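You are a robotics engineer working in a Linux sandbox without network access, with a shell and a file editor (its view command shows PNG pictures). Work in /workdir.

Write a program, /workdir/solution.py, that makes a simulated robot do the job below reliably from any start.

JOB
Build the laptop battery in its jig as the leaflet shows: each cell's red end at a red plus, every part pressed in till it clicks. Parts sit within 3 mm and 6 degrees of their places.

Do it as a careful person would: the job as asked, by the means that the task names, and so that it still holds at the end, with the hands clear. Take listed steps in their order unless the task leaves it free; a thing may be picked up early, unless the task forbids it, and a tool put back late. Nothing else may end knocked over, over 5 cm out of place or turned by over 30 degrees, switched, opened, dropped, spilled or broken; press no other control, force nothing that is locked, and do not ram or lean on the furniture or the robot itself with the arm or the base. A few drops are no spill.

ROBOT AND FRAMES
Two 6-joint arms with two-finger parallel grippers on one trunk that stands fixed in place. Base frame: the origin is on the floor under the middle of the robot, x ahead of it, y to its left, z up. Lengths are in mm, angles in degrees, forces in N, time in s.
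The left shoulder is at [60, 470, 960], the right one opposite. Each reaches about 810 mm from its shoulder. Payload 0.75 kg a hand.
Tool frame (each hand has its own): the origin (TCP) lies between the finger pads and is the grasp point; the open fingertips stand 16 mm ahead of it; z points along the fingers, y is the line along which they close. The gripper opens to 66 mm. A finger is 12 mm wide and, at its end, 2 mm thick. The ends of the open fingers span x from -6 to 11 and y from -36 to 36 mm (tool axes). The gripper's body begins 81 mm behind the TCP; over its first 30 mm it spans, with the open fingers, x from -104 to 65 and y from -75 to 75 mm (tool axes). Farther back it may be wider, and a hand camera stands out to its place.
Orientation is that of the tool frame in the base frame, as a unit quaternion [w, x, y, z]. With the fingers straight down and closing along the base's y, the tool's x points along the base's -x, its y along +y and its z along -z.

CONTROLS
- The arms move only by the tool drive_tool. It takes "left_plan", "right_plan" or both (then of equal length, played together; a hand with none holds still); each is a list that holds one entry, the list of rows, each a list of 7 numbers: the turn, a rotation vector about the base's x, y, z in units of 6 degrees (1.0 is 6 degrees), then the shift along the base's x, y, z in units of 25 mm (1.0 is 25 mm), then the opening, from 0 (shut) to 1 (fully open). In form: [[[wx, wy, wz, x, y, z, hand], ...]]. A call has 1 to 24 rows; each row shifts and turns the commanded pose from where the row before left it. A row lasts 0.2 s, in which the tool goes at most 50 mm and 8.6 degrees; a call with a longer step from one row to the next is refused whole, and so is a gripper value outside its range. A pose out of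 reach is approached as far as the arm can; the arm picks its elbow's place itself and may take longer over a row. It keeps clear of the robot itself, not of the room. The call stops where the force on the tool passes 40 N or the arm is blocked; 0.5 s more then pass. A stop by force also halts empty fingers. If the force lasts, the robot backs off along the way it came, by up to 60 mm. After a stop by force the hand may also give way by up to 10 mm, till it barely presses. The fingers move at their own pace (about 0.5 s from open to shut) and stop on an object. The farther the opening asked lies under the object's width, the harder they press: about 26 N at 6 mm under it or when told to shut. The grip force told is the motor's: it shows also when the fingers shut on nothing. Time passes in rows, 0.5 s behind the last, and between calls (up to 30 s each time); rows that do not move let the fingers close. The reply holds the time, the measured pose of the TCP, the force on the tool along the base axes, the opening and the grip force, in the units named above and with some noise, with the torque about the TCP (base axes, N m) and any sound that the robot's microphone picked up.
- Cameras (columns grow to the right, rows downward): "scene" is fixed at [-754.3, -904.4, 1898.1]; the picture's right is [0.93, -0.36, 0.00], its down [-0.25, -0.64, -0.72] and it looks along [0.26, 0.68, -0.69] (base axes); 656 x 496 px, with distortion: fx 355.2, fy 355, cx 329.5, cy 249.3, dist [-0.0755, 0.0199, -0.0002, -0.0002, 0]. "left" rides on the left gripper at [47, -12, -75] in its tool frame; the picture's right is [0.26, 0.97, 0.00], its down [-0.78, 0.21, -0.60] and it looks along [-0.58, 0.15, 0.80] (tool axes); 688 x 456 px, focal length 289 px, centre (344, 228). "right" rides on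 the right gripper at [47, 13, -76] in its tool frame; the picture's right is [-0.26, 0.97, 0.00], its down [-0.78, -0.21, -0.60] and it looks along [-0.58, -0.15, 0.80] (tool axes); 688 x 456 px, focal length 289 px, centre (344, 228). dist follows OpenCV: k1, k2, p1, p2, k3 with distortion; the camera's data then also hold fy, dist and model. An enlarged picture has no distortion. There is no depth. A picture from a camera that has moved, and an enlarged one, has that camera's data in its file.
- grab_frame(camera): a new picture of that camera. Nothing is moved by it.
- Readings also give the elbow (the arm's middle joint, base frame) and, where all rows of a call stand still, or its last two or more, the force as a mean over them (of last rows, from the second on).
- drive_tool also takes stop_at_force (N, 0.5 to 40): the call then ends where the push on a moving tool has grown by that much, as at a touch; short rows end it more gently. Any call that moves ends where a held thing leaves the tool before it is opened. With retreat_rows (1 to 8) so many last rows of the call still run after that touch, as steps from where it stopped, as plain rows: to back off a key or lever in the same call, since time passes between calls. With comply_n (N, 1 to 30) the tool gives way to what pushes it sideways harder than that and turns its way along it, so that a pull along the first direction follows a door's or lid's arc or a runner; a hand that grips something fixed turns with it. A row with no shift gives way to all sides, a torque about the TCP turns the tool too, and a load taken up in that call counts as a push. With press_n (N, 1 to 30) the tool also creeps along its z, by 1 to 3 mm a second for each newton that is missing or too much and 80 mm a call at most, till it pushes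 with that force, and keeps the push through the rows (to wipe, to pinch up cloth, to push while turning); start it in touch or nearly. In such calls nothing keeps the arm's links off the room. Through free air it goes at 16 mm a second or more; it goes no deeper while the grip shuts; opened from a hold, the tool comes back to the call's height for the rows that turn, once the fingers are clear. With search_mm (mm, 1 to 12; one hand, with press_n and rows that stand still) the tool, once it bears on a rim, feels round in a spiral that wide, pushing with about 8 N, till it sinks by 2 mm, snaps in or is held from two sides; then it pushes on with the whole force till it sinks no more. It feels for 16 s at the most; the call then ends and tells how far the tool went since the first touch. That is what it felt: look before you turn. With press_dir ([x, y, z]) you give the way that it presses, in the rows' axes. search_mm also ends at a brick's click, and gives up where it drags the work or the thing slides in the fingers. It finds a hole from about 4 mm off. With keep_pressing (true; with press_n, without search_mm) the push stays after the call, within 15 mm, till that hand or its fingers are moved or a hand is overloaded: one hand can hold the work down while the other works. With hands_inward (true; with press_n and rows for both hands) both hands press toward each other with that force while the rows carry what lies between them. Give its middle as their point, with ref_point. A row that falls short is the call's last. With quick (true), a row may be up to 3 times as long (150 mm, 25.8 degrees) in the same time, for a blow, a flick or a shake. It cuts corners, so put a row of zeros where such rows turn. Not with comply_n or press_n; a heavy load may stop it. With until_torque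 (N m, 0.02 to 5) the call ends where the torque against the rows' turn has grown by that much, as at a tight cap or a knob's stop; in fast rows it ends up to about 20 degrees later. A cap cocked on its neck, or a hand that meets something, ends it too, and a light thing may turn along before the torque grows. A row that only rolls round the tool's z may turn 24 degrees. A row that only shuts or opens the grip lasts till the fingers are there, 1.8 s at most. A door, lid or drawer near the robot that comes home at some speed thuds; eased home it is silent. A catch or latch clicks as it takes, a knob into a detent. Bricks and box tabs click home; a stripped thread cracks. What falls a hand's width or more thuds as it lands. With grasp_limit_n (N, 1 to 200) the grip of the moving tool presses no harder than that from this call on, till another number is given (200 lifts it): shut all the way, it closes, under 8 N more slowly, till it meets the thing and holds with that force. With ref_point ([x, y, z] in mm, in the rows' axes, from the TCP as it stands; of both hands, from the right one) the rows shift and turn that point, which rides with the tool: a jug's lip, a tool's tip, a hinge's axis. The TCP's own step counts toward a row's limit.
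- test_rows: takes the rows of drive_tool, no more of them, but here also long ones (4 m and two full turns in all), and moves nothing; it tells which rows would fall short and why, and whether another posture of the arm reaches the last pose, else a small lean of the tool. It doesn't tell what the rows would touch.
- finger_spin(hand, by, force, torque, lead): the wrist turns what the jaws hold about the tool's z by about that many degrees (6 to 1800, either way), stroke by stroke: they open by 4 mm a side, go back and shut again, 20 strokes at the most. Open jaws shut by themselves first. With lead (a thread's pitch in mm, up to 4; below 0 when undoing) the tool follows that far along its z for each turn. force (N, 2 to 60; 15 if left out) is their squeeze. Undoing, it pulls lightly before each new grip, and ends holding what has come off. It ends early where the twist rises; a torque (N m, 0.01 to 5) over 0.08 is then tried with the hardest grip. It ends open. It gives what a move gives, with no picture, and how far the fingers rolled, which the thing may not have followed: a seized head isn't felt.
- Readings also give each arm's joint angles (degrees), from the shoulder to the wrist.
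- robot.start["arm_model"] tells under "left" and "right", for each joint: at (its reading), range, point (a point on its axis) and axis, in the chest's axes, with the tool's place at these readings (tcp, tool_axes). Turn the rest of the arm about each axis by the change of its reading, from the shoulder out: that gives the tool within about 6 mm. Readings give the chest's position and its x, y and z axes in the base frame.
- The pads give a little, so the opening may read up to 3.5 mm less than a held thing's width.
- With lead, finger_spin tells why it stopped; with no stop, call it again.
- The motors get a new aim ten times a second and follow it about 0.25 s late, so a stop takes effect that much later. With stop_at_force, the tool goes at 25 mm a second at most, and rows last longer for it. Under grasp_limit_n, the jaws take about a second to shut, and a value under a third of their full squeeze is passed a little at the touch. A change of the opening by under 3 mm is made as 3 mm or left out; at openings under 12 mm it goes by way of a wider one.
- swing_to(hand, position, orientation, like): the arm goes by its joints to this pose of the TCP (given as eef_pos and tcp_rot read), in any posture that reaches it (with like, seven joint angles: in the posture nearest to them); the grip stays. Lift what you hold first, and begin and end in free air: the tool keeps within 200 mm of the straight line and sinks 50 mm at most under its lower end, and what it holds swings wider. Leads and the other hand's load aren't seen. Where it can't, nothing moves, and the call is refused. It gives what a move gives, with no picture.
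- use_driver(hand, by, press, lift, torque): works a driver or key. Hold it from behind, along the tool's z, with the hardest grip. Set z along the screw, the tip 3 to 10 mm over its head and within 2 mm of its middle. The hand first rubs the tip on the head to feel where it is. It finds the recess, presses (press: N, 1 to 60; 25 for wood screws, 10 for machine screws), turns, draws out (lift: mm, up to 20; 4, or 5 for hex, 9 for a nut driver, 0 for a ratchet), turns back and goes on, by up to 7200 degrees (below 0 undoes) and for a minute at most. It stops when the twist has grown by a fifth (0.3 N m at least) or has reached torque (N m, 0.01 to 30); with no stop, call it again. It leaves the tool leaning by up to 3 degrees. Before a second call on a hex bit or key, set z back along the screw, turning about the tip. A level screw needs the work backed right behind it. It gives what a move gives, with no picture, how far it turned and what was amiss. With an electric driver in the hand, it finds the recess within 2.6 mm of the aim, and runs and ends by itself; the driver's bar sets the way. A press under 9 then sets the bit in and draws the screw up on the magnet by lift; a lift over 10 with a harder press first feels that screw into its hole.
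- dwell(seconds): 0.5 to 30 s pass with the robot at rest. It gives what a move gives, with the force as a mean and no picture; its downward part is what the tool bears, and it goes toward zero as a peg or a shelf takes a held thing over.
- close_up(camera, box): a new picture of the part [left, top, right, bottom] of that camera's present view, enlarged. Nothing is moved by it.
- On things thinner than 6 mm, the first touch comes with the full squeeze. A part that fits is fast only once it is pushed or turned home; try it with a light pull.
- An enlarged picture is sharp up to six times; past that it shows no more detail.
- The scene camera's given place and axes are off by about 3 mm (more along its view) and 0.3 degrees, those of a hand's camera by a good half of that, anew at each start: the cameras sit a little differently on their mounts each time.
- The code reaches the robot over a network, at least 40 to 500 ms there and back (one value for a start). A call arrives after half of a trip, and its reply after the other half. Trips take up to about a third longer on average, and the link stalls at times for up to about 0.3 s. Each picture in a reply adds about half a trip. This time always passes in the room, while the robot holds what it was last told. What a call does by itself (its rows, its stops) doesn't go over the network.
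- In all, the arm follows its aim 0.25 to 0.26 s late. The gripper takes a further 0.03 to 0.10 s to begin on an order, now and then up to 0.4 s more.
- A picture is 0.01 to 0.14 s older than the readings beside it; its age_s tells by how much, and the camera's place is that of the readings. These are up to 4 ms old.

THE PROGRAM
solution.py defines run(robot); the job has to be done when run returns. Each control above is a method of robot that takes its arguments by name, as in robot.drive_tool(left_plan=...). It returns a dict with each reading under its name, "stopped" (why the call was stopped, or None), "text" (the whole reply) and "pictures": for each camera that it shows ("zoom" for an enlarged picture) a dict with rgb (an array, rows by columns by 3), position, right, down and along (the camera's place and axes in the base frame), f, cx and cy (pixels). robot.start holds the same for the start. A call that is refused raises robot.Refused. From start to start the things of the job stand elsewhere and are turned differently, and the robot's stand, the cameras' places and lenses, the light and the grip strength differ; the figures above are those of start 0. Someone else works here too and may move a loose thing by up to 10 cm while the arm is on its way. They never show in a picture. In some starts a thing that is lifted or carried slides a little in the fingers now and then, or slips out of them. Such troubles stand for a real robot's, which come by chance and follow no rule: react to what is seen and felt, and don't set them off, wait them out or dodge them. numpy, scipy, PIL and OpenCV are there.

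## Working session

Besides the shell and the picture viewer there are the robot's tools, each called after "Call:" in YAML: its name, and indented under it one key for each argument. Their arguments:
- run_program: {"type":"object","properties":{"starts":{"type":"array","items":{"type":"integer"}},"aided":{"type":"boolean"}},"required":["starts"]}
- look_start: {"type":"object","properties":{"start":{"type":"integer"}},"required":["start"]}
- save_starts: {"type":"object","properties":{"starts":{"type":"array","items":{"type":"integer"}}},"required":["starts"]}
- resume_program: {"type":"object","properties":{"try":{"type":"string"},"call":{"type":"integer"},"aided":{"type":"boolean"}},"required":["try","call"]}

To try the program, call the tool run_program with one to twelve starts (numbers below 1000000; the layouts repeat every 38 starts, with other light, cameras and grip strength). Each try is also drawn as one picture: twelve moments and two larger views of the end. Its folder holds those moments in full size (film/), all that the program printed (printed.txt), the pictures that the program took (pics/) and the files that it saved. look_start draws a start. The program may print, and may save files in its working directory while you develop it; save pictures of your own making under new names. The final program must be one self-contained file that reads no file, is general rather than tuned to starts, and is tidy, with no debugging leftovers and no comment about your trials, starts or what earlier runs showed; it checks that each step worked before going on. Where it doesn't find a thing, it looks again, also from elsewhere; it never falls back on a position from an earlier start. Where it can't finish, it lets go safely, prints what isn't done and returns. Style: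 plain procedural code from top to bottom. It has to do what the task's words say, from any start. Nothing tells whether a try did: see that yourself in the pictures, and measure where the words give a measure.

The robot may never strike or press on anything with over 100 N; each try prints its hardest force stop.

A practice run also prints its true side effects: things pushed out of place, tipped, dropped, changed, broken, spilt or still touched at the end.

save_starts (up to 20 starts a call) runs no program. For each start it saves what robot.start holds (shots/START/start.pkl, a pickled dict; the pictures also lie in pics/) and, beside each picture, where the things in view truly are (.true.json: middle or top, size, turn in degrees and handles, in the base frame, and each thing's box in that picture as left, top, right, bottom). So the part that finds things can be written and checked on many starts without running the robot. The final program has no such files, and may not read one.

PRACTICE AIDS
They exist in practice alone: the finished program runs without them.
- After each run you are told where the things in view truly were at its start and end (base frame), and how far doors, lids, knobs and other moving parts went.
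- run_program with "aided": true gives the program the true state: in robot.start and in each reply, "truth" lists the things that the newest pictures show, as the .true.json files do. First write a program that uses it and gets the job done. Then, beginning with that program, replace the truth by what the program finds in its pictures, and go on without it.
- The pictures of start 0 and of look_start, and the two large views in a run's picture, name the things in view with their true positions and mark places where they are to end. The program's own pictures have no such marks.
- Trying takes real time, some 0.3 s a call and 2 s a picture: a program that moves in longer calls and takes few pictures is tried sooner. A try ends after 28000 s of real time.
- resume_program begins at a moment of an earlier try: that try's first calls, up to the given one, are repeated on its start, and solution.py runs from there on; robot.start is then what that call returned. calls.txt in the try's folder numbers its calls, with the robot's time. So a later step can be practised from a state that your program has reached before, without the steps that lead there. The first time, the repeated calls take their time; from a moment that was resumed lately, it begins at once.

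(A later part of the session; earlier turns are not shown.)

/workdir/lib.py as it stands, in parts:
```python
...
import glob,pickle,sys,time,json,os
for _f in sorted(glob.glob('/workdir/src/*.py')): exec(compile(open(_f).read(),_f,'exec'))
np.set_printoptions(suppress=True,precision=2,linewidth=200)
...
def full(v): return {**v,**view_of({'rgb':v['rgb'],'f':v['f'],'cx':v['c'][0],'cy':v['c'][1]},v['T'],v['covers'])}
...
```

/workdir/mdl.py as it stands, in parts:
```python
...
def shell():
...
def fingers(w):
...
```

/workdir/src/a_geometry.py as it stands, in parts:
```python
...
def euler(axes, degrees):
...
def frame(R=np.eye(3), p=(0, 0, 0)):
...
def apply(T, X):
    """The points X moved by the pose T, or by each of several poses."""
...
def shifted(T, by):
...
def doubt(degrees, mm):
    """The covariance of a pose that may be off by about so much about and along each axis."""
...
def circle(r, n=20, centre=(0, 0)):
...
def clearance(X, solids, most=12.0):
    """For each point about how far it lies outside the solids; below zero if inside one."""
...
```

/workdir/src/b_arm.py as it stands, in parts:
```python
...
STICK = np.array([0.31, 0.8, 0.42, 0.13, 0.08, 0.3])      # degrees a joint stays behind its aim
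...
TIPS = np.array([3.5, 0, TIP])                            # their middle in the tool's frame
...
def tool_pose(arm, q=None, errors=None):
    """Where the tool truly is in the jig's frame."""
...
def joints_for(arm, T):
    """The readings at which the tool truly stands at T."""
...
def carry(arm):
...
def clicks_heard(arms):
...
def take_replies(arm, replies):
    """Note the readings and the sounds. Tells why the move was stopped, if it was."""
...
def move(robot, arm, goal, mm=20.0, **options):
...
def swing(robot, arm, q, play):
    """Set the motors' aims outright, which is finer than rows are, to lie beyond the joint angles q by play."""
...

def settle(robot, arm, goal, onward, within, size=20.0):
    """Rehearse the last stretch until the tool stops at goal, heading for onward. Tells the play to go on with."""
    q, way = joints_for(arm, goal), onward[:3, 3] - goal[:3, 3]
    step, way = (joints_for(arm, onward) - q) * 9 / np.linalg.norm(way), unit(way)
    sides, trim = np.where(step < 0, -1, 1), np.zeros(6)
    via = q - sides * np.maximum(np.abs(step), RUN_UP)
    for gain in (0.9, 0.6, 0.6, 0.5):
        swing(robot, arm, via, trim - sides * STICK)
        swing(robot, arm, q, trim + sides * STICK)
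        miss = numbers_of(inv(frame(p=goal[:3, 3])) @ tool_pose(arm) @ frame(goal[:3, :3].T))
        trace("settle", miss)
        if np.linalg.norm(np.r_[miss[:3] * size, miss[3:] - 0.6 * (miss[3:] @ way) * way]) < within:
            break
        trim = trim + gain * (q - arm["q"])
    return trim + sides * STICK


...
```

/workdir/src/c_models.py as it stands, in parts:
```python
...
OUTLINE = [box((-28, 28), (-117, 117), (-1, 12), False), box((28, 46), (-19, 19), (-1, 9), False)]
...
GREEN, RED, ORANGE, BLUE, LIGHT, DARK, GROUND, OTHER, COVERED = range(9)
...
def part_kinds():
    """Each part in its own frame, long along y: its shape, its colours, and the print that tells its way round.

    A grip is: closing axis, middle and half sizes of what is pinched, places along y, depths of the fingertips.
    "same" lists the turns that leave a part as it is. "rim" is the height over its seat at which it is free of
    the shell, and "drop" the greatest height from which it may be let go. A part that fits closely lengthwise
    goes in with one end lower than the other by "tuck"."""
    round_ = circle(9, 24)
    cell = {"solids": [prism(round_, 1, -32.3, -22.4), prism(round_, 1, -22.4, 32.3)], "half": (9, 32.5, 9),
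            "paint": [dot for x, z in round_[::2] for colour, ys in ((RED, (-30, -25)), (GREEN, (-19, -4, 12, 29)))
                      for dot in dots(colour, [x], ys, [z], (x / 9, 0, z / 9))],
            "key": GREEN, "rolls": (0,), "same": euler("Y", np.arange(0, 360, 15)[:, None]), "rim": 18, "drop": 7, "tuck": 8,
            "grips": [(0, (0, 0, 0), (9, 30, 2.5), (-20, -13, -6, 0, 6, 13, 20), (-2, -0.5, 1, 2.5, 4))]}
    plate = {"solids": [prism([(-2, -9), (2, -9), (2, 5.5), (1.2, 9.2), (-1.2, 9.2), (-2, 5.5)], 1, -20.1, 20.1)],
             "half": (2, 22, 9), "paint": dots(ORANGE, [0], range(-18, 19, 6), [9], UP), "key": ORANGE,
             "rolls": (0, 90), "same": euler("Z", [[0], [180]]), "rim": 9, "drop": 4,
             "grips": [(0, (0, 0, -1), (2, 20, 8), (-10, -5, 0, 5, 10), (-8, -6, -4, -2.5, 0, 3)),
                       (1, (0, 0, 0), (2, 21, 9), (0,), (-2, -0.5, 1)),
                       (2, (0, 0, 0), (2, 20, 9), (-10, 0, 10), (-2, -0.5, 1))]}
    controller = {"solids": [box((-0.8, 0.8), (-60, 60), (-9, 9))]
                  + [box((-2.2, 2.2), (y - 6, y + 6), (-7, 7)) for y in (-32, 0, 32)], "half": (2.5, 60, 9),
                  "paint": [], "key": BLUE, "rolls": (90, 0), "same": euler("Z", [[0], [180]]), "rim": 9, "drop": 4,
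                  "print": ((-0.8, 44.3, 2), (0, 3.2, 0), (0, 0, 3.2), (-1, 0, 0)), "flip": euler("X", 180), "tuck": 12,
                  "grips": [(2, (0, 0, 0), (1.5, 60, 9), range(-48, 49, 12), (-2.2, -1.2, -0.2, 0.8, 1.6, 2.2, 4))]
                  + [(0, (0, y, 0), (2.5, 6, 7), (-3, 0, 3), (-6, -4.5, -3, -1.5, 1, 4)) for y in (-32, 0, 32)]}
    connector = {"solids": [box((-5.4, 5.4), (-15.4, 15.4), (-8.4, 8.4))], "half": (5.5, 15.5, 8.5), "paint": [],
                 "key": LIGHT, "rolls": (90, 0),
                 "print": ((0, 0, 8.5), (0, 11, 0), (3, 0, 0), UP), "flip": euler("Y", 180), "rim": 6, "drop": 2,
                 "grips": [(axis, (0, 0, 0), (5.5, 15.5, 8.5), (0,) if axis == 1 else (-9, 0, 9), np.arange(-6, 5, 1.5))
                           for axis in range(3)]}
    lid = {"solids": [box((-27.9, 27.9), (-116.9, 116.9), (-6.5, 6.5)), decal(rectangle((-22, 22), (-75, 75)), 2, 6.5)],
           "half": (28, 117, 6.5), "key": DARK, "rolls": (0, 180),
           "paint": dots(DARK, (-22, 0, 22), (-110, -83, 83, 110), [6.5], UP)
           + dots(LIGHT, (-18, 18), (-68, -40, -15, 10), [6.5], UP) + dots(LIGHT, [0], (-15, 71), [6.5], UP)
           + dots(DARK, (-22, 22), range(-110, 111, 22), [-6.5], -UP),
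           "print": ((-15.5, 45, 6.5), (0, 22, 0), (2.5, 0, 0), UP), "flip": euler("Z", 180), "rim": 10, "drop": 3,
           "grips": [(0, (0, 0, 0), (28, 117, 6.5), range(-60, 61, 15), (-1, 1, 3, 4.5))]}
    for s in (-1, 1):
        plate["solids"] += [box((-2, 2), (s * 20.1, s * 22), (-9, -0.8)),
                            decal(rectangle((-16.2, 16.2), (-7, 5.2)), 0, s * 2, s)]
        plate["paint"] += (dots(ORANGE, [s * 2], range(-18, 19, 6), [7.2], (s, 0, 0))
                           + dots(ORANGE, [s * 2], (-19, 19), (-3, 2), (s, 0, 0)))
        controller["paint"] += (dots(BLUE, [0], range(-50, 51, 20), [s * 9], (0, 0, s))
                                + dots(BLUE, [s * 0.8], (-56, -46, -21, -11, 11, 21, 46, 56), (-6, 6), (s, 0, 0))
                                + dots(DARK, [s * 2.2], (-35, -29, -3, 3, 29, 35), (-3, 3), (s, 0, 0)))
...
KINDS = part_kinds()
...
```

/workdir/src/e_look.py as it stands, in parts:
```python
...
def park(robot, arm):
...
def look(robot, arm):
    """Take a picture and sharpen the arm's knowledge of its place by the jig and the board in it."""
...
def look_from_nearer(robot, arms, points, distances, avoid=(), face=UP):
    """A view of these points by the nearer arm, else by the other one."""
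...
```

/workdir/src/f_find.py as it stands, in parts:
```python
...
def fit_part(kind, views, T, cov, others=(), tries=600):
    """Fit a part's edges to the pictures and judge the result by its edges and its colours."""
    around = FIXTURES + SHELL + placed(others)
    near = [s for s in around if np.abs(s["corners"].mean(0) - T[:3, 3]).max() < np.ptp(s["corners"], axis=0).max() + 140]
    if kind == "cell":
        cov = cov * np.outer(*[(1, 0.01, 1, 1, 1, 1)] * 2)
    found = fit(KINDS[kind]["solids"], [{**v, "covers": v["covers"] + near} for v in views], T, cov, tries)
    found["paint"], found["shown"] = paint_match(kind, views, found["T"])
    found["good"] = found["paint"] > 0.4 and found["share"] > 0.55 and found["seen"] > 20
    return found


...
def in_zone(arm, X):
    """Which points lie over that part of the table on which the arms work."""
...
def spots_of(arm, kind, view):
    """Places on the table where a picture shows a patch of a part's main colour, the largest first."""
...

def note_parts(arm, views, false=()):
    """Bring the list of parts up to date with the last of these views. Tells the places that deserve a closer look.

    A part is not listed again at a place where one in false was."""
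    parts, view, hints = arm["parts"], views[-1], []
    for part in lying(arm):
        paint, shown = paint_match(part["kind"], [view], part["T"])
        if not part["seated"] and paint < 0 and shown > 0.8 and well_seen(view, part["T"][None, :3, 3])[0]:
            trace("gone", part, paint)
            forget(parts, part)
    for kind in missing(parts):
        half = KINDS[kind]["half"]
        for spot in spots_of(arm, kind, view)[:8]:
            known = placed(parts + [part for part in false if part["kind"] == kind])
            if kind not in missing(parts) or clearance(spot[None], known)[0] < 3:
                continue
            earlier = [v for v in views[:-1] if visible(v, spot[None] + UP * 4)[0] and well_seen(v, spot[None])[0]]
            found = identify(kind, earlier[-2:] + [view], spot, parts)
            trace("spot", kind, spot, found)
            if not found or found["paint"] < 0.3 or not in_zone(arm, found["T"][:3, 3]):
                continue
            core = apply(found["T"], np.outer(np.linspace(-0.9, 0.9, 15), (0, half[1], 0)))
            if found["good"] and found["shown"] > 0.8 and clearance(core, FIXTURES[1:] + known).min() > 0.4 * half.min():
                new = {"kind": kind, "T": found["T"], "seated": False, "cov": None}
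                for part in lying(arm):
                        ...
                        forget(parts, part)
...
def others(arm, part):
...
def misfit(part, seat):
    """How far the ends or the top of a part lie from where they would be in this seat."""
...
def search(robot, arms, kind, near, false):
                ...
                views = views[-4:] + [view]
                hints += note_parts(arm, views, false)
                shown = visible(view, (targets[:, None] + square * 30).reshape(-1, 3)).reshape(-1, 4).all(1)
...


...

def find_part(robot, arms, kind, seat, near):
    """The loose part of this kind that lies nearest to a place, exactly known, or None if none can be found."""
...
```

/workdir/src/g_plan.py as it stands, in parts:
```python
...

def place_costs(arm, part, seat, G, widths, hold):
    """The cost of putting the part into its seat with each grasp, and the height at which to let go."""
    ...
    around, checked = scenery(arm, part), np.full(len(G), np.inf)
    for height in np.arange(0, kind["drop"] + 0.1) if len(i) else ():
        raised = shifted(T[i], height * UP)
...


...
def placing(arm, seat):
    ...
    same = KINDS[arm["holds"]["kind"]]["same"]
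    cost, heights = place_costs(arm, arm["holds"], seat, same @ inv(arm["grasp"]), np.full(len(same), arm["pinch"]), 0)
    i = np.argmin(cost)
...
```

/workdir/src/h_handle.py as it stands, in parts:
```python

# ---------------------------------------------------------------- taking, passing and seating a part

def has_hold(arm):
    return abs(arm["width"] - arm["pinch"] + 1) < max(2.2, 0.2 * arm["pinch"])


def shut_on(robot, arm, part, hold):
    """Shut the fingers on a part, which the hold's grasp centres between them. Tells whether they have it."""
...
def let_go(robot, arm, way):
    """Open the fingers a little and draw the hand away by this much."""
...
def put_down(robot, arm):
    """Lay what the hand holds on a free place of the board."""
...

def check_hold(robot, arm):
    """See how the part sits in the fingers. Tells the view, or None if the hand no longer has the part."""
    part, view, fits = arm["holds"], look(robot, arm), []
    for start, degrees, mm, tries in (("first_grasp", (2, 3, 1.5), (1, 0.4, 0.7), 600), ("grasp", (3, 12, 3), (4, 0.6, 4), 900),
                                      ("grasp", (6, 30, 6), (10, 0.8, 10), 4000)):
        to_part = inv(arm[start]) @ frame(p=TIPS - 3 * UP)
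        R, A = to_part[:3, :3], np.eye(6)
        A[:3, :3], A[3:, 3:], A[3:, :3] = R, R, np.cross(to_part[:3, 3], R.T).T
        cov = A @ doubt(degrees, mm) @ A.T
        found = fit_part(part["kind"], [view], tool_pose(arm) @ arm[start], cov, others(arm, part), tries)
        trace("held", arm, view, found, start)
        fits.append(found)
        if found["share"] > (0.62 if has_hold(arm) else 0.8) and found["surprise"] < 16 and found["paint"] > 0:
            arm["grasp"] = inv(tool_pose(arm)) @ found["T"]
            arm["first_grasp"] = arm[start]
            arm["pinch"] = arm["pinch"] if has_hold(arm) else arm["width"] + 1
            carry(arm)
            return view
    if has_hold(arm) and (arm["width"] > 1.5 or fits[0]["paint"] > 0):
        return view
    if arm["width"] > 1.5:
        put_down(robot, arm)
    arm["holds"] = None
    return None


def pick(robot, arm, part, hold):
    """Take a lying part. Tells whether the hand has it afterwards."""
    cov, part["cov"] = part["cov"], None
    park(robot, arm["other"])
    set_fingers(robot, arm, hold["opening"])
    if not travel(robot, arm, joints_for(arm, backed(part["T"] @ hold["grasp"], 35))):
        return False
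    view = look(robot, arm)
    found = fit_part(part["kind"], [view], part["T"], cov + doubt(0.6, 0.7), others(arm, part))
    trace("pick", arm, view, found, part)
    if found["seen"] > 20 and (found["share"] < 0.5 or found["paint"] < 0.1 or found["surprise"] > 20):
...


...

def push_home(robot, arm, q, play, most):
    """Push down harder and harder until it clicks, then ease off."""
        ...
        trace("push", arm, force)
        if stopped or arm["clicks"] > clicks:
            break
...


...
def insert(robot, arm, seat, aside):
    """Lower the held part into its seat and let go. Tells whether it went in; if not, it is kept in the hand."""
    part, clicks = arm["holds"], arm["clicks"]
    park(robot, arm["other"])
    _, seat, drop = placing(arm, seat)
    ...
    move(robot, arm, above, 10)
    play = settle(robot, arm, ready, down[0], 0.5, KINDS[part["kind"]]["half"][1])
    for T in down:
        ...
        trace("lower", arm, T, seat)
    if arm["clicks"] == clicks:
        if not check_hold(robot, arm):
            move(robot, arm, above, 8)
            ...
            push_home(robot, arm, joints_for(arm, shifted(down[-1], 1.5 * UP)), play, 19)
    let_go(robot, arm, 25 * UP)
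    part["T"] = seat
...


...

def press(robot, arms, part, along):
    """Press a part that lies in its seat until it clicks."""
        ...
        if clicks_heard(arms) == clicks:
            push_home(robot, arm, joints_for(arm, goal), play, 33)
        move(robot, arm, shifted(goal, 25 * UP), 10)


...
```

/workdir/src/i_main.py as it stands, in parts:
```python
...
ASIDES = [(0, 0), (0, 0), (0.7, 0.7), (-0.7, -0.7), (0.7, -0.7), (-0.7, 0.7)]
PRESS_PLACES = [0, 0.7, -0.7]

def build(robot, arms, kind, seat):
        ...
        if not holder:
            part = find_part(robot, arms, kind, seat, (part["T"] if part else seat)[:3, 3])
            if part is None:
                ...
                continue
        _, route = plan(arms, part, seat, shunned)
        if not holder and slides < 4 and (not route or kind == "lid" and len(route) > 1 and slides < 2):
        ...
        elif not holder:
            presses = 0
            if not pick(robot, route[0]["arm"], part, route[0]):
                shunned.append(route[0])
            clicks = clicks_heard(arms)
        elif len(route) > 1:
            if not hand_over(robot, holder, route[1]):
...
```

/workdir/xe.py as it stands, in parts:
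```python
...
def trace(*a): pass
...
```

View /tmp/m.png

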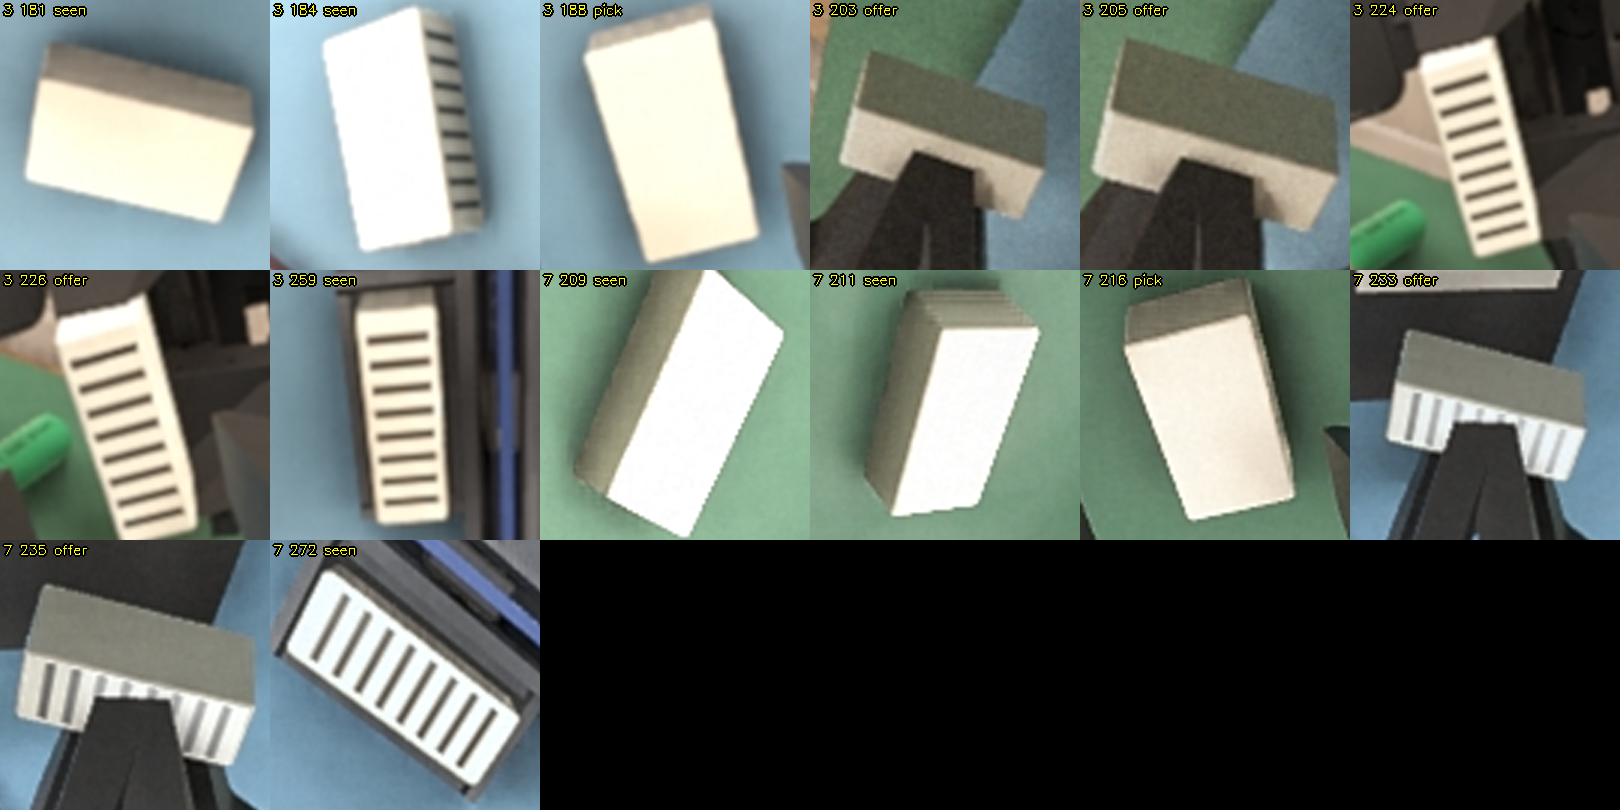

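```bash
cd /workdir; awk '$1>=601 && $1<=690' runs/021_start3/trace.txt | cut -c1-190; grep -h "held first" runs/021_*/trace.txt | awk '{print $5}' | sort -n | awk '{a[NR]=$1} END{for(i=1;i<=NR;i+=4) printf a[i]" "}'
```

```text
601        look l [ -49.   26.  102.   19.   42. -102.] share 0.93 seen 245 sur 0.4 [0.   0.01 0.   0.09 0.18 0.05] 
601    seen cell share 0.92 seen 193 sur 0.5 paint 0.79/1.00 [ -0.03   0.03 179.95   0.02 269.6    8.12] true [0, 270, 9] 90.0/0
601 off 405.9204534401836 0 0
601 PLAN cell [  0.02 269.6    8.12] 3.4 r w18 tip[0, 6, -1] a[-0.2, -0.5, -0.8]
608        look r [ 56.  56.  56.  15.  34. 138.] share 0.95 seen 346 sur 3.2 [ 0.05 -0.02  0.1   0.53  0.28 -0.57] 
608    pick share 0.98 seen 103 sur 0.3 paint 0.78/0.97 [  0.13 269.84   7.81] true [0, 270, 9] 90.0/0
611        settle [ 0.31 -0.22  0.09  1.23 -0.08  2.36]
613        settle [ 0.03 -0.1  -0.19  0.16  0.05  0.52]
617        look r [ 56.  62.  46.  13.  39. 140.] share 0.92 seen 220 sur 3.7 [ 0.05 -0.01  0.04  0.14  0.49 -0.22] 
617    held first_grasp share 1.00 seen 102 sur 2.0 paint 0.70/0.89 w 17.0 d [-0.18  1.77  0.31] [ 0.69 -0.18  0.59] at [  0.05 269.09  33.11] true [0, 270, 35] 90.0/1
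617 PLAN cell [  0.05 269.09  33.11] 1.9 r w18 tip[0, 5, 0] a[-0.2, -0.5, -0.9]
621        look r [ 48.  47.  73. -16.  87. -35.] share 0.79 seen 570 sur 2.9 [ 0.   -0.07 -0.05  0.57 -0.02 -0.1 ] 
621    held first_grasp share 0.89 seen 104 sur 1.3 paint 0.76/0.72 w 17.0 d [-0.27  0.67  0.46] [ 0.76 -0.25 -0.17] at [-16.91 -74.9   47.67] true [-17, -75, 48] -89.0/17
621        shell share 0.76 seen 509 sur 0.2 [ 0.    0.   -0.12  0.07  0.   -0.  ]
624        settle [-0.24  0.14  0.04 -0.82  0.35  0.46]
626        settle [-0.13  0.15  0.02 -0.33 -0.32 -0.93]
628        settle [-0.16  0.1  -0.12 -0.58 -0.32 -0.18]
630        settle [ 0.18 -0.14  0.19  0.64 -0.26  0.44]
631      lower want [-3.53  2.35 13.98] is [-3.52  0.06 -0.03  0.68  1.86 14.22] F [ 8.1 10.6 -4.7]
632      lower want [-0.   0.5  6. ] is [-0.02 -0.03 -0.13  0.2   0.84  6.37] F [ 7.9  9.7 -5.8]
633        look r [ 47.  47.  77. -14.  78. -34.] share 0.75 seen 764 sur 2.8 [-0.01 -0.04 -0.07  0.27 -0.2   0.17] 
633    held first_grasp share 0.60 seen 104 sur 1.6 paint 0.67/0.72 w 17.0 d [-0.31  0.12  0.54] [ 0.84 -0.28 -0.06] at [-15.41 -70.07  18.11] true [-16, -70, 19] -90.0/17
633    held grasp share 0.72 seen 120 sur 3.0 paint 0.62/0.78 w 17.0 d [ 0.13 -2.15 -0.23] [ 1.47  0.35 -4.96] at [-16.05 -68.22  22.69] true [-16, -70, 19] -90.0/17
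633 in 6.892405873634729
634 PLAN cell [-17.49 -68.71  47.62] 9.9 r w18 tip[-1, 3, -5] a[-0.2, -0.5, -0.8] | l w18 tip[2, -18, -1] a[0.6, 0.7, -0.4] @[-35, 230, 65] | r w18 tip[-1, 0, 0] a[-1.0, -0.0, 0.3] @[-98, 37
637        look r [50. 50. 68. 53. 37. 90.] share 0.92 seen 321 sur 1.5 [ 0.05  0.02  0.01  0.08  0.32 -0.42] 
637    held first_grasp share 0.71 seen 118 sur 1.6 paint 0.68/0.89 w 17.0 d [ 0.34 -0.97 -0.53] [0.04 0.28 0.69] at [-34.14 230.38  69.45] true [-35, 233, 66] 108.0/12
641        look l [ -16.   41.   97.  -69.   80. -117.] share 0.89 seen 171 sur 1.2 [-0.05  0.03  0.04  0.03 -0.07  0.52] 
641    offer share 0.89 seen 96 sur 8.5 paint 0.57/0.71 [-2.59 -0.   -0.54  0.24 -1.1  -3.3 ] [-35.05 231.68  66.07] true [-35, 233, 66] 108.0/12
643        look l [ -20.   42.   97.  -70.   76. -120.] share 0.94 seen 161 sur 0.9 [-0.01 -0.03  0.02  0.27 -0.14  0.07] 
643    offer share 0.94 seen 107 sur 11.7 paint 0.54/0.72 [-3.36 -0.   -1.11 -0.09 -1.65 -3.31] [-34.9  232.31  66.12] true [-35, 233, 66] 108.0/12
646        settle [-0.1   0.03 -0.16 -0.65 -0.39  0.57]
654        look l [ -23.   43.   97.  -71.   74. -120.] share 0.95 seen 144 sur 1.0 [ 0.02  0.    0.03 -0.    0.09  0.01] 
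654    held first_grasp share 0.92 seen 146 sur 3.8 paint 0.66/0.88 w 17.3 d [ 0.61 -3.35 -0.67] [-2.07 -0.26  0.39] at [-35.38 232.5   65.29] true [-36, 233, 66] 108.0/13
654 PLAN cell [-35.38 232.5   65.29] 5.4 l w18 tip[2, -18, -1] a[0.6, 0.7, -0.3] | r w18 tip[0, 6, -1] a[-0.5, -0.0, -0.9] @[-98, 217, 65]
656        look l [ -26.   46.  101.  -75.   83. -133.] share 1.00 seen 12 sur 1.2 [-0.   -0.04  0.    0.24  0.   -0.15] BADLOOK
656    held first_grasp share 0.90 seen 146 sur 4.0 paint 0.62/0.88 w 17.3 d [ 0.42 -3.12 -0.45] [-1.95 -0.15  0.1 ] at [-98.47 218.12  65.87] true [-99, 219, 66] 101.0/34
661        look r [ 59.  40.  67.  18.  55. 137.] share 0.93 seen 295 sur 2.5 [ 0.11 -0.03  0.03  0.3   0.6  -0.3 ] 
661    offer share 0.94 seen 72 sur 1.7 paint 0.56/0.67 [ 0.07 -0.    0.68 -0.27  0.62 -1.7 ] [-98.99 217.99  64.11] true [-99, 219, 66] 101.0/34
663        look r [ 59.  43.  67.  18.  52. 135.] share 0.95 seen 243 sur 0.8 [ 0.03 -0.   -0.01  0.03  0.21 -0.1 ] 
663    offer share 1.00 seen 78 sur 1.7 paint 0.46/0.66 [-0.41 -0.    0.96 -0.07  0.48 -1.6 ] [-99.13 218.03  64.33] true [-99, 219, 66] 101.0/34
666        settle [ 0.31 -0.3  -0.15  0.66  0.1   2.39]
668        settle [-0.11  0.11  0.26 -0.06 -0.54 -1.52]
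670        settle [-0.01  0.29 -0.3   0.19 -0.23  0.14]
677        look r [ 60.  47.  65.  19.  50. 135.] share 0.97 seen 160 sur 0.9 [ 0.01  0.    0.02  0.06  0.23 -0.04] 
677    held first_grasp share 0.89 seen 159 sur 1.8 paint 0.55/0.88 w 17.3 d [ 0.01  1.53 -0.45] [-0.39 -0.16  0.59] at [-99.14 218.5   65.3 ] true [-99, 219, 66] 100.0/34
677 PLAN cell [-99.14 218.5   65.3 ] 1.7 r w18 tip[-1, 6, -2] a[-0.5, 0.0, -0.9]
680        look r [ 39.  32.  95.  -0.  57. -45.] share 0.79 seen 970 sur 3.4 [-0.03 -0.06 -0.11  0.59 -0.02 -0.07] 
680    held first_grasp share 0.84 seen 159 sur 1.4 paint 0.75/0.82 w 17.0 d [-0.01  1.73  0.44] [-0.23 -0.28  0.15] at [-16.43 -76.08  44.89] true [-17, -77, 44] -90.0/29
680        shell share 0.77 seen 795 sur 0.2 [-0.01  0.   -0.09  0.07 -0.   -0.02]
683        settle [-0.11  0.07 -0.07 -0.47  0.21 -0.33]
685        settle [-0.13  0.12  0.17  0.14 -0.1   0.63]
686      lower want [-3.53  2.35 13.98] is [-3.76 -0.01  0.29 -0.18  1.41 13.63] F [0.4 2.7 3. ]
687      lower want [0.  0.5 5. ] is [-0.4   0.31  0.33 -0.49 -0.06  2.97] F [3.  3.9 5.2]
688        look r [ 37.  33.  99.   7.  47. -52.] share 0.77 seen 1192 sur 1.3 [-0.08 -0.01 -0.03  0.17 -0.09 -0.03] 
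688    held first_grasp share 0.89 seen 169 sur 0.8 paint 0.66/0.82 w 17.0 d [-0.    2.29  0.22] [-0.09  0.05 -0.54] at [-16.33 -71.11  15.56] true [-16, -71, 14] -89.0/28
688 in 2.221082144155517
0.14 0.62 0.67 0.72 0.81 0.83 0.83 0.85 0.87 0.88 0.89 0.90 0.91 0.91 0.92 0.93 0.93 0.94 0.94 0.95 0.96 0.96 0.96 0.97 0.97 0.98 0.99 
```

```bash
cd /workdir; rm -rf src_bak2; cp -r src src_bak2; python - <<'E'
import re
def sub(f,a,b,n=1):
    s=open(f).read(); assert s.count(a)>=1,(f,a); assert n==0 or s.count(a)==n,(f,a,s.count(a)); open(f,'w').write(s.replace(a,b))
B,C,F,G,H,I=['src/'+x for x in('b_arm.py','c_models.py','f_find.py','g_plan.py','h_handle.py','i_main.py')]
sub(B,'''def settle(robot''','''def rest(robot, arm):
    """Let the joints creep to a standstill."""
    take_replies(arm, [robot.dwell(seconds=0.5)])


def settle(robot''')
sub(B,'''        swing(robot, arm, q, trim + sides * STICK)
''','''        swing(robot, arm, q, trim + sides * STICK)
        rest(robot, arm)
''')
sub(B,'for gain in (0.9, 0.6, 0.6, 0.5):','for gain in (0.8, 0.5, 0.4, 0.3):')
sub(B,'''        trim = trim + gain * (q - arm["q"])''','''        trim = trim + gain * np.clip(q - arm["q"], -0.8, 0.8)''')
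sub(C,'''"same": euler("Z", [[0], [180]]), "rim": 9, "drop": 4,
             "grips": [(0, (0, 0, -1)''','''"same": half_turn, "rim": 18, "drop": 4,
             "grips": [(0, (0, 0, -1)''')
sub(C,'''"same": euler("Z", [[0], [180]]), "rim": 9''','''"same": half_turn, "rim": 9''')
sub(C,'''"key": LIGHT, "rolls": (90, 0),''','''"key": LIGHT, "rolls": (90, 0), "same": half_turn,''')
sub(C,'"rim": 6, "drop": 2,','"rim": 18, "drop": 2,')
sub(C,'round_ = circle(9, 24)','round_, half_turn = circle(9, 24), euler("Z", [[0], [180]])')
sub(C,'"rim": 10, "drop": 3,','"rim": 10, "drop": 3,\n           "proud": 2,')
sub(C,'''    the shell, and "drop" the greatest height from which it may be let go. A part that fits closely lengthwise
    goes in with one end lower than the other by "tuck"."""''','''    the shell and all that is in it, "drop" the greatest height from which it should be let go, and "proud" the
    height at which it rests until it is pressed. A part that fits closely lengthwise goes in with one end lower
    than the other by "tuck"."""''')

# finding
sub(F,'''    found["good"] = found["paint"] > 0.4 and found["share"] > 0.55 and found["seen"] > 20''',
'''    found["good"] = found["paint"] > 0.4 and found["share"] > (0.72 if kind == "connector" else 0.55) and found["seen"] > 20''')
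sub(F,'''def note_parts(arm, views, false=()):''','''def note_parts(arm, views, false=(), thorough=False):''')
sub(F,'''    A part is not listed again at a place where one in false was."""''','''    A part is not listed again at a place where one in false was. The shell's gleam has the connector's colour, so
    only a thorough search looks for that in the shell."""''')
sub(F,'''        for spot in spots_of(arm, kind, view)[:8]:
''','''        spots = spots_of(arm, kind, view)
        if kind == "connector" and not thorough:
            spots = spots[clearance(spots, OUTLINE) > 8]
        for spot in spots[:8]:
''')
sub(F,'''            if not found or found["paint"] < 0.3 or not in_zone(arm, found["T"][:3, 3]):
                continue
''','''            if not found or found["paint"] < 0.3 or found["share"] < 0.4 and found["seen"] > 20:
                continue
            if not in_zone(arm, found["T"][:3, 3]) or np.linalg.norm(found["T"][:3, 3] - spot) > half[1] + 25:
                continue
''')
sub(F,'hints += note_parts(arm, views, false)','hints += note_parts(arm, views, false, far < 200)')
sub(F,'''def find_part(robot''','''def in_seat(robot, arms, part, seat, clicked):
    """Whether a close look shows a part in the seat it was laid in. After a click it need only not show it empty."""
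    kind = KINDS[part["kind"]]
    if misfit(part, seat) > 4:
        return False
    points = apply(seat, np.outer((-1, 0, 1), (0, kind["half"][1], 0)))
    view = look_from_nearer(robot, arms, points, np.add((135, 170, 230), 0.6 * kind["half"][1]))
    if not view:
        return clicked
    found = fit_part(part["kind"], [view], part["T"], doubt(1, 0.8), others(arms[0], part))
    trace("seen", arms[0], view, found, part)
    if clicked:
        return found["paint"] > 0 or found["shown"] < 0.3
    if found["good"] and found["share"] > 0.75:
        part["T"] = found["T"]
        return True
    return False


def find_part(robot''')

# planning
sub(G,'''def place_costs(arm, part, seat, G, widths, hold):''','''def place_costs(arm, part, seat, G, widths, hold, spare=0):''')
sub(G,'kind["drop"] + 0.1)','kind["drop"] + spare + 0.1)')
sub(G,'''np.full(len(same), arm["pinch"]), 0)''','''np.full(len(same), arm["pinch"]), 0, 2)''')

# handling
s=open(H).read()
a=s.index('def check_hold'); b=s.index('def pick(')
s=s[:a]+'''def check_hold(robot, arm):
    """See how the part sits in the fingers. Tells the view, or None if the hand no longer has the part.

    The more it would have to have slid since it was taken, the better the picture must bear that out."""
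    part, view, best, paints = arm["holds"], look(robot, arm), None, []
    if arm["width"] < 2 * KINDS[part["kind"]]["half"].min() - 6:
        arm["holds"] = None
        return None
    for start, degrees, mm, tries, handicap in SLIDES:
        to_part = inv(arm[start]) @ frame(p=TIPS - 3 * UP)
        R, A = to_part[:3, :3], np.eye(6)
        A[:3, :3], A[3:, 3:], A[3:, :3] = R, R, np.cross(to_part[:3, 3], R.T).T
        cov = A @ doubt(degrees, mm) @ A.T
        found = fit_part(part["kind"], [view], tool_pose(arm) @ arm[start], cov, others(arm, part), tries)
        trace("held", arm, view, found, start)
        paints.append(found["paint"])
        score = found["share"] - handicap - found["surprise"] / 100
        if found["paint"] > 0 and score > (best[0] if best else 0.52 if has_hold(arm) else 0.6):
            best = score, found["T"], start
        if best and best[0] > 0.74:
            break
    if best:
        arm["grasp"] = inv(tool_pose(arm)) @ best[1]
        arm["first_grasp"] = arm[best[2]]
        arm["pinch"] = arm["pinch"] if has_hold(arm) else arm["width"] + 1
        carry(arm)
        return view
    if has_hold(arm) and (arm["width"] > 1.5 or paints[0] > 0):
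        return view
    if arm["width"] > 1.5:
        put_down(robot, arm)
    arm["holds"] = None
    return None


'''+s[b:]
s=s.replace('''seating a part

def has_hold''','''seating a part

SLIDES = (("first_grasp", (2, 3, 1.5), (1, 0.4, 0.7), 600, 0), ("grasp", (3, 12, 3), (4, 0.6, 4), 900, 0.13),
          ("grasp", (6, 30, 6), (10, 0.8, 10), 4000, 0.2))


def has_hold''')
a=s.index('    if arm["clicks"] == clicks:\n        if not check_hold'); b=s.index('    let_go(robot, arm, 25 * UP)')
s=s[:a]+'''    rest(robot, arm)
    if arm["clicks"] == clicks:
        if not check_hold(robot, arm):
            move(robot, arm, above, 8)
            return False
        off = min(misfit(part, shifted(seat, height * UP)) for height in (drop, kind.get("proud", 0)))
        trace("in", off)
        if drop == 0 and off < 5:
            push_home(robot, arm, joints_for(arm, shifted(down[-1], 1.5 * UP)), play, 24)
        if off > 3.5 and arm["clicks"] == clicks:
            move(robot, arm, shifted(tool_pose(arm), (above[2, 3] - tool_pose(arm)[2, 3]) * UP), 6)
            return False
'''+s[b:]
s=s.replace('''    part, clicks = arm["holds"], arm["clicks"]
    park(''','''    part, kind, clicks = arm["holds"], KINDS[arm["holds"]["kind"]], arm["clicks"]
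    park(''').replace('0.5, KINDS[part["kind"]]["half"][1])','0.5, kind["half"][1])')
s=s.replace('def press(robot, arms, part, along):','def press(robot, arms, part, along, most):').replace('play, 33)','play, most)')
open(H,'w').write(s)

sub(I,'PRESS_PLACES = [0, 0.7, -0.7]','PRESSES = [(0, 33), (0.7, 33), (-0.7, 33), (0, 42)]       # where along a part, and how hard at most')
s=open(I).read()
a=s.index('            part = find_part'); b=s.index('        _, route = plan')
s=s[:a]+'''            clicked, pressed = clicks_heard(arms) > clicks, presses == len(PRESSES)
            laid = part is not None and (clicked or not pressed) and in_seat(robot, arms, part, seat, clicked)
            if not laid:
                part = find_part(robot, arms, kind, seat, (part["T"] if part else seat)[:3, 3])
                if part is None:
                    return False
                laid = misfit(part, seat) < (8 if clicked else 4)
            trace("off", misfit(part, seat), laid, clicked, presses)
            if laid and clicked:
                part["T"], part["seated"] = seat, True
                return True
            if laid and not pressed:
                part["T"] = min(seat @ KINDS[kind]["same"], key=lambda T: gap(T, part["T"])[1])
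                press(robot, arms, part, *PRESSES[presses])
                presses += 1
                continue
'''+s[b:]
s=s.replace('''            presses = 0
            if not pick(robot, route[0]["arm"], part, route[0]):
                shunned.append(route[0])
            clicks = clicks_heard(arms)
''','''            if pick(robot, route[0]["arm"], part, route[0]):
                presses, clicks = 0, clicks_heard(arms)
            else:
                shunned.append(route[0])
''')
open(I,'w').write(s)
E
sed -n 1,45p src/i_main.py
```

```text
# ---------------------------------------------------------------- the job

ASIDES = [(0, 0), (0, 0), (0.7, 0.7), (-0.7, -0.7), (0.7, -0.7), (-0.7, 0.7)]
PRESSES = [(0, 33), (0.7, 33), (-0.7, 33), (0, 42)]       # where along a part, and how hard at most


def build(robot, arms, kind, seat):
    """Bring one part of this kind into its seat and make it click. Tells whether that is done."""
    part, shunned, clicks = None, [], clicks_heard(arms)
    misses = presses = slides = 0
    for _ in range(36):
        holder = next((arm for arm in arms if arm["holds"]), None)
        if not holder:
            clicked, pressed = clicks_heard(arms) > clicks, presses == len(PRESSES)
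            laid = part is not None and (clicked or not pressed) and in_seat(robot, arms, part, seat, clicked)
            if not laid:
                part = find_part(robot, arms, kind, seat, (part["T"] if part else seat)[:3, 3])
                if part is None:
                    return False
                laid = misfit(part, seat) < (8 if clicked else 4)
            trace("off", misfit(part, seat), laid, clicked, presses)
            if laid and clicked:
                part["T"], part["seated"] = seat, True
                return True
            if laid and not pressed:
                part["T"] = min(seat @ KINDS[kind]["same"], key=lambda T: gap(T, part["T"])[1])
                press(robot, arms, part, *PRESSES[presses])
                presses += 1
                continue
        _, route = plan(arms, part, seat, shunned)
        if not holder and slides < 4 and (not route or kind == "lid" and len(route) > 1 and slides < 2):
            draw_nearer(robot, arms, part, seat)
            slides += 1
        elif not route and holder:
            put_down(robot, holder)
        elif not route:
            return False
        elif not holder:
            if pick(robot, route[0]["arm"], part, route[0]):
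                presses, clicks = 0, clicks_heard(arms)
            else:
                shunned.append(route[0])
        elif len(route) > 1:
```

```bash
cd /workdir; cat > ed.py <<'E'
B,C,D,E,F,G,H,I=['/workdir/src/'+x for x in('b_arm.py','c_models.py','d_vision.py','e_look.py','f_find.py','g_plan.py','h_handle.py','i_main.py')]
def sub(f,a,b,n=1):
    s=open(f).read(); assert s.count(a)>=1,(f,a); assert n==0 or s.count(a)==n,(f,a,s.count(a)); open(f,'w').write(s.replace(a,b))
def cut(f,a,b,new):
    s=open(f).read(); i=s.index(a); j=s.index(b,i) if b else len(s); open(f,'w').write(s[:i]+new+s[j:])
E
python - <<'E'
from ed import *
sub(I,'''                part["T"] = min(seat @ KINDS[kind]["same"], key=lambda T: gap(T, part["T"])[1])
''','''                part["T"] = shifted(seat, np.clip(part["T"][:3, 3] - seat[:3, 3], (-2, -2, 0), (2, 2, 2.5)))
''')
sub(H,'if stopped or arm["clicks"] > clicks:','if stopped or arm["clicks"] > clicks or arm["force"][2] > 33:')
E
./build.sh src/*.py xc.py
```

```text
(no output)
```

Call:
run_program:
  starts: [6,18,0,9,13]
  aided: true

```text
start 6: the program ran to its end; ended at 1639 s after 888 calls; force stops 0; side effects: none; picture: runs/025_start6/film.png
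truly, at the start (base frame, mm): controller board middle [562.0, -351.0, 750.0], turned 141.0 degrees; battery connector middle [295.0, -147.0, 748.0], turned -102.0 degrees; contact plate middle [378.0, -303.0, 757.0], turned -90.0 degrees; contact plate middle [378.0, -353.0, 757.0], turned -90.0 degrees; battery cell middle [368.0, 142.0, 757.0], turned -90.0 degrees; battery cell middle [418.0, 142.0, 757.0], turned 90.0 degrees; battery cell middle [479.0, 234.0, 749.0], turned -166.0 degrees; battery cell middle [285.0, 61.0, 749.0], turned 89.0 degrees; battery cell middle [418.0, 52.0, 757.0], turned -90.0 degrees; battery cell middle [509.0, 47.0, 757.0], turned -81.0 degrees; battery lid middle [625.0, -82.0, 753.0], turned -93.0 degrees; battery shell middle [427.0, -128.0, 758.0], turned -90.0 degrees; battery parts board middle [463.0, -128.0, 748.0], turned -90.0 degrees
truly, at the end (base frame, mm): controller board middle [441.0, -128.0, 760.0], turned 90.0 degrees; contact plate middle [414.0, -92.0, 760.0], turned -90.0 degrees; battery cell middle [403.0, -128.0, 760.0], turned -90.0 degrees; battery cell middle [403.0, -57.0, 760.0], turned -90.0 degrees; battery cell middle [425.0, -57.0, 760.0], turned -90.0 degrees; battery lid middle [419.0, -128.0, 767.0], turned -90.0 degrees; battery shell middle [428.0, -128.0, 758.0], turned -90.0 degrees
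The battery is built.

start 18: the program ran to its end; ended at 2017 s after 935 calls; force stops 0; side effects: none; picture: runs/025_start18/film.png
truly, at the start (base frame, mm): controller board middle [589.0, -260.0, 750.0], turned -31.0 degrees; battery connector middle [380.0, -267.0, 753.0], turned -98.0 degrees; contact plate middle [428.0, -153.0, 757.0], turned -90.0 degrees; contact plate middle [428.0, -203.0, 757.0], turned -90.0 degrees; battery cell middle [396.0, 283.0, 757.0], turned -145.0 degrees; battery cell middle [468.0, 292.0, 757.0], turned 90.0 degrees; battery cell middle [522.0, 387.0, 749.0], turned 106.0 degrees; battery cell middle [371.0, 188.0, 757.0], turned 50.0 degrees; battery cell middle [468.0, 202.0, 757.0], turned -90.0 degrees; battery cell middle [518.0, 202.0, 757.0], turned -90.0 degrees; battery lid middle [640.0, 183.0, 755.0], turned 66.0 degrees; battery shell middle [477.0, 22.0, 758.0], turned -90.0 degrees; battery parts board middle [513.0, 22.0, 748.0], turned -90.0 degrees
truly, at the end (base frame, mm): controller board middle [491.0, 22.0, 760.0], turned 90.0 degrees; battery connector middle [506.0, 22.0, 760.0], turned -90.0 degrees; contact plate middle [464.0, 57.0, 760.0], turned -89.0 degrees; battery cell middle [453.0, -49.0, 760.0], turned -90.0 degrees; battery cell middle [453.0, 22.0, 760.0], turned -90.0 degrees; battery cell middle [453.0, 93.0, 760.0], turned -90.0 degrees; battery cell middle [475.0, 93.0, 760.0], turned -90.0 degrees; battery cell middle [475.0, -49.0, 760.0], turned -90.0 degrees; battery cell middle [475.0, 22.0, 760.0], turned -90.0 degrees; battery lid middle [620.0, 198.0, 755.0], turned 66.0 degrees
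Not done: lid

start 0: the program ran to its end; ended at 1599 s after 857 calls; force stops 0; side effects: none; picture: runs/025_start0/film.png
truly, at the start (base frame, mm): controller board middle [382.0, -237.0, 750.0], turned -52.0 degrees; battery connector middle [366.0, -97.0, 753.0], turned 149.0 degrees; contact plate middle [428.0, -103.0, 757.0], turned -90.0 degrees; contact plate middle [428.0, -153.0, 757.0], turned -90.0 degrees; battery cell middle [470.0, 493.0, 749.0], turned 149.0 degrees; battery cell middle [468.0, 342.0, 757.0], turned 90.0 degrees; battery cell middle [521.0, 438.0, 749.0], turned 3.0 degrees; battery cell middle [366.0, 264.0, 757.0], turned 84.0 degrees; battery cell middle [468.0, 252.0, 757.0], turned -90.0 degrees; battery cell middle [573.0, 235.0, 757.0], turned 22.0 degrees; battery lid middle [596.0, -113.0, 755.0], turned -95.0 degrees; battery shell middle [477.0, 72.0, 758.0], turned -90.0 degrees; battery parts board middle [513.0, 72.0, 748.0], turned -90.0 degrees
truly, at the end (base frame, mm): battery connector middle [505.0, 72.0, 760.0], turned -90.0 degrees; battery lid middle [468.0, 72.0, 767.0], turned -90.0 degrees; yellow plug middle [662.0, -627.0, 745.0], turned -90.0 degrees
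The battery is built.

start 9: the program ran to its end; ended at 1738 s after 926 calls; force stops 0; side effects: none; picture: runs/025_start9/film.png
truly, at the start (base frame, mm): controller board middle [311.0, -164.0, 750.0], turned -65.0 degrees; battery connector middle [302.0, -317.0, 750.0], turned 137.0 degrees; contact plate middle [378.0, -203.0, 757.0], turned -90.0 degrees; contact plate middle [378.0, -253.0, 757.0], turned -90.0 degrees; battery cell middle [320.0, 237.0, 757.0], turned -80.0 degrees; battery cell middle [418.0, 242.0, 757.0], turned 90.0 degrees; battery cell middle [492.0, 310.0, 754.0], turned 61.0 degrees; battery cell middle [339.0, 156.0, 757.0], turned 78.0 degrees; battery cell middle [418.0, 152.0, 757.0], turned -90.0 degrees; battery cell middle [496.0, 136.0, 757.0], turned -73.0 degrees; battery lid middle [601.0, -172.0, 755.0], turned 56.0 degrees; battery shell middle [427.0, -28.0, 758.0], turned -90.0 degrees; battery parts board middle [463.0, -28.0, 748.0], turned -90.0 degrees
truly, at the end (base frame, mm): battery connector middle [455.0, -28.0, 760.0], turned 90.0 degrees; battery cell middle [403.0, -99.0, 760.0], turned -91.0 degrees; battery lid middle [418.0, -28.0, 767.0], turned -90.0 degrees
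The battery is built.

start 13: the program ran to its end; ended at 1536 s after 769 calls; force stops 0; side effects: none; picture: runs/025_start13/film.png
truly, at the start (base frame, mm): controller board middle [336.0, -171.0, 750.0], turned 89.0 degrees; battery connector middle [553.0, -225.0, 753.0], turned 120.0 degrees; contact plate middle [378.0, -203.0, 757.0], turned -90.0 degrees; contact plate middle [378.0, -253.0, 757.0], turned -90.0 degrees; battery cell middle [374.0, 300.0, 756.0], turned 76.0 degrees; battery cell middle [418.0, 242.0, 757.0], turned 90.0 degrees; battery cell middle [452.0, 330.0, 749.0], turned -35.0 degrees; battery cell middle [345.0, 148.0, 757.0], turned 165.0 degrees; battery cell middle [418.0, 152.0, 757.0], turned -90.0 degrees; battery cell middle [468.0, 152.0, 757.0], turned -90.0 degrees; battery lid middle [591.0, 144.0, 755.0], turned 133.0 degrees; battery shell middle [427.0, -28.0, 758.0], turned -90.0 degrees; battery parts board middle [463.0, -28.0, 748.0], turned -90.0 degrees
truly, at the end (base frame, mm): battery connector middle [455.0, -28.0, 760.0], turned -90.0 degrees; battery lid middle [418.0, -28.0, 767.0], turned -90.0 degrees; yellow plug middle [613.0, -727.0, 745.0], turned -90.0 degrees
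The battery is built.
```

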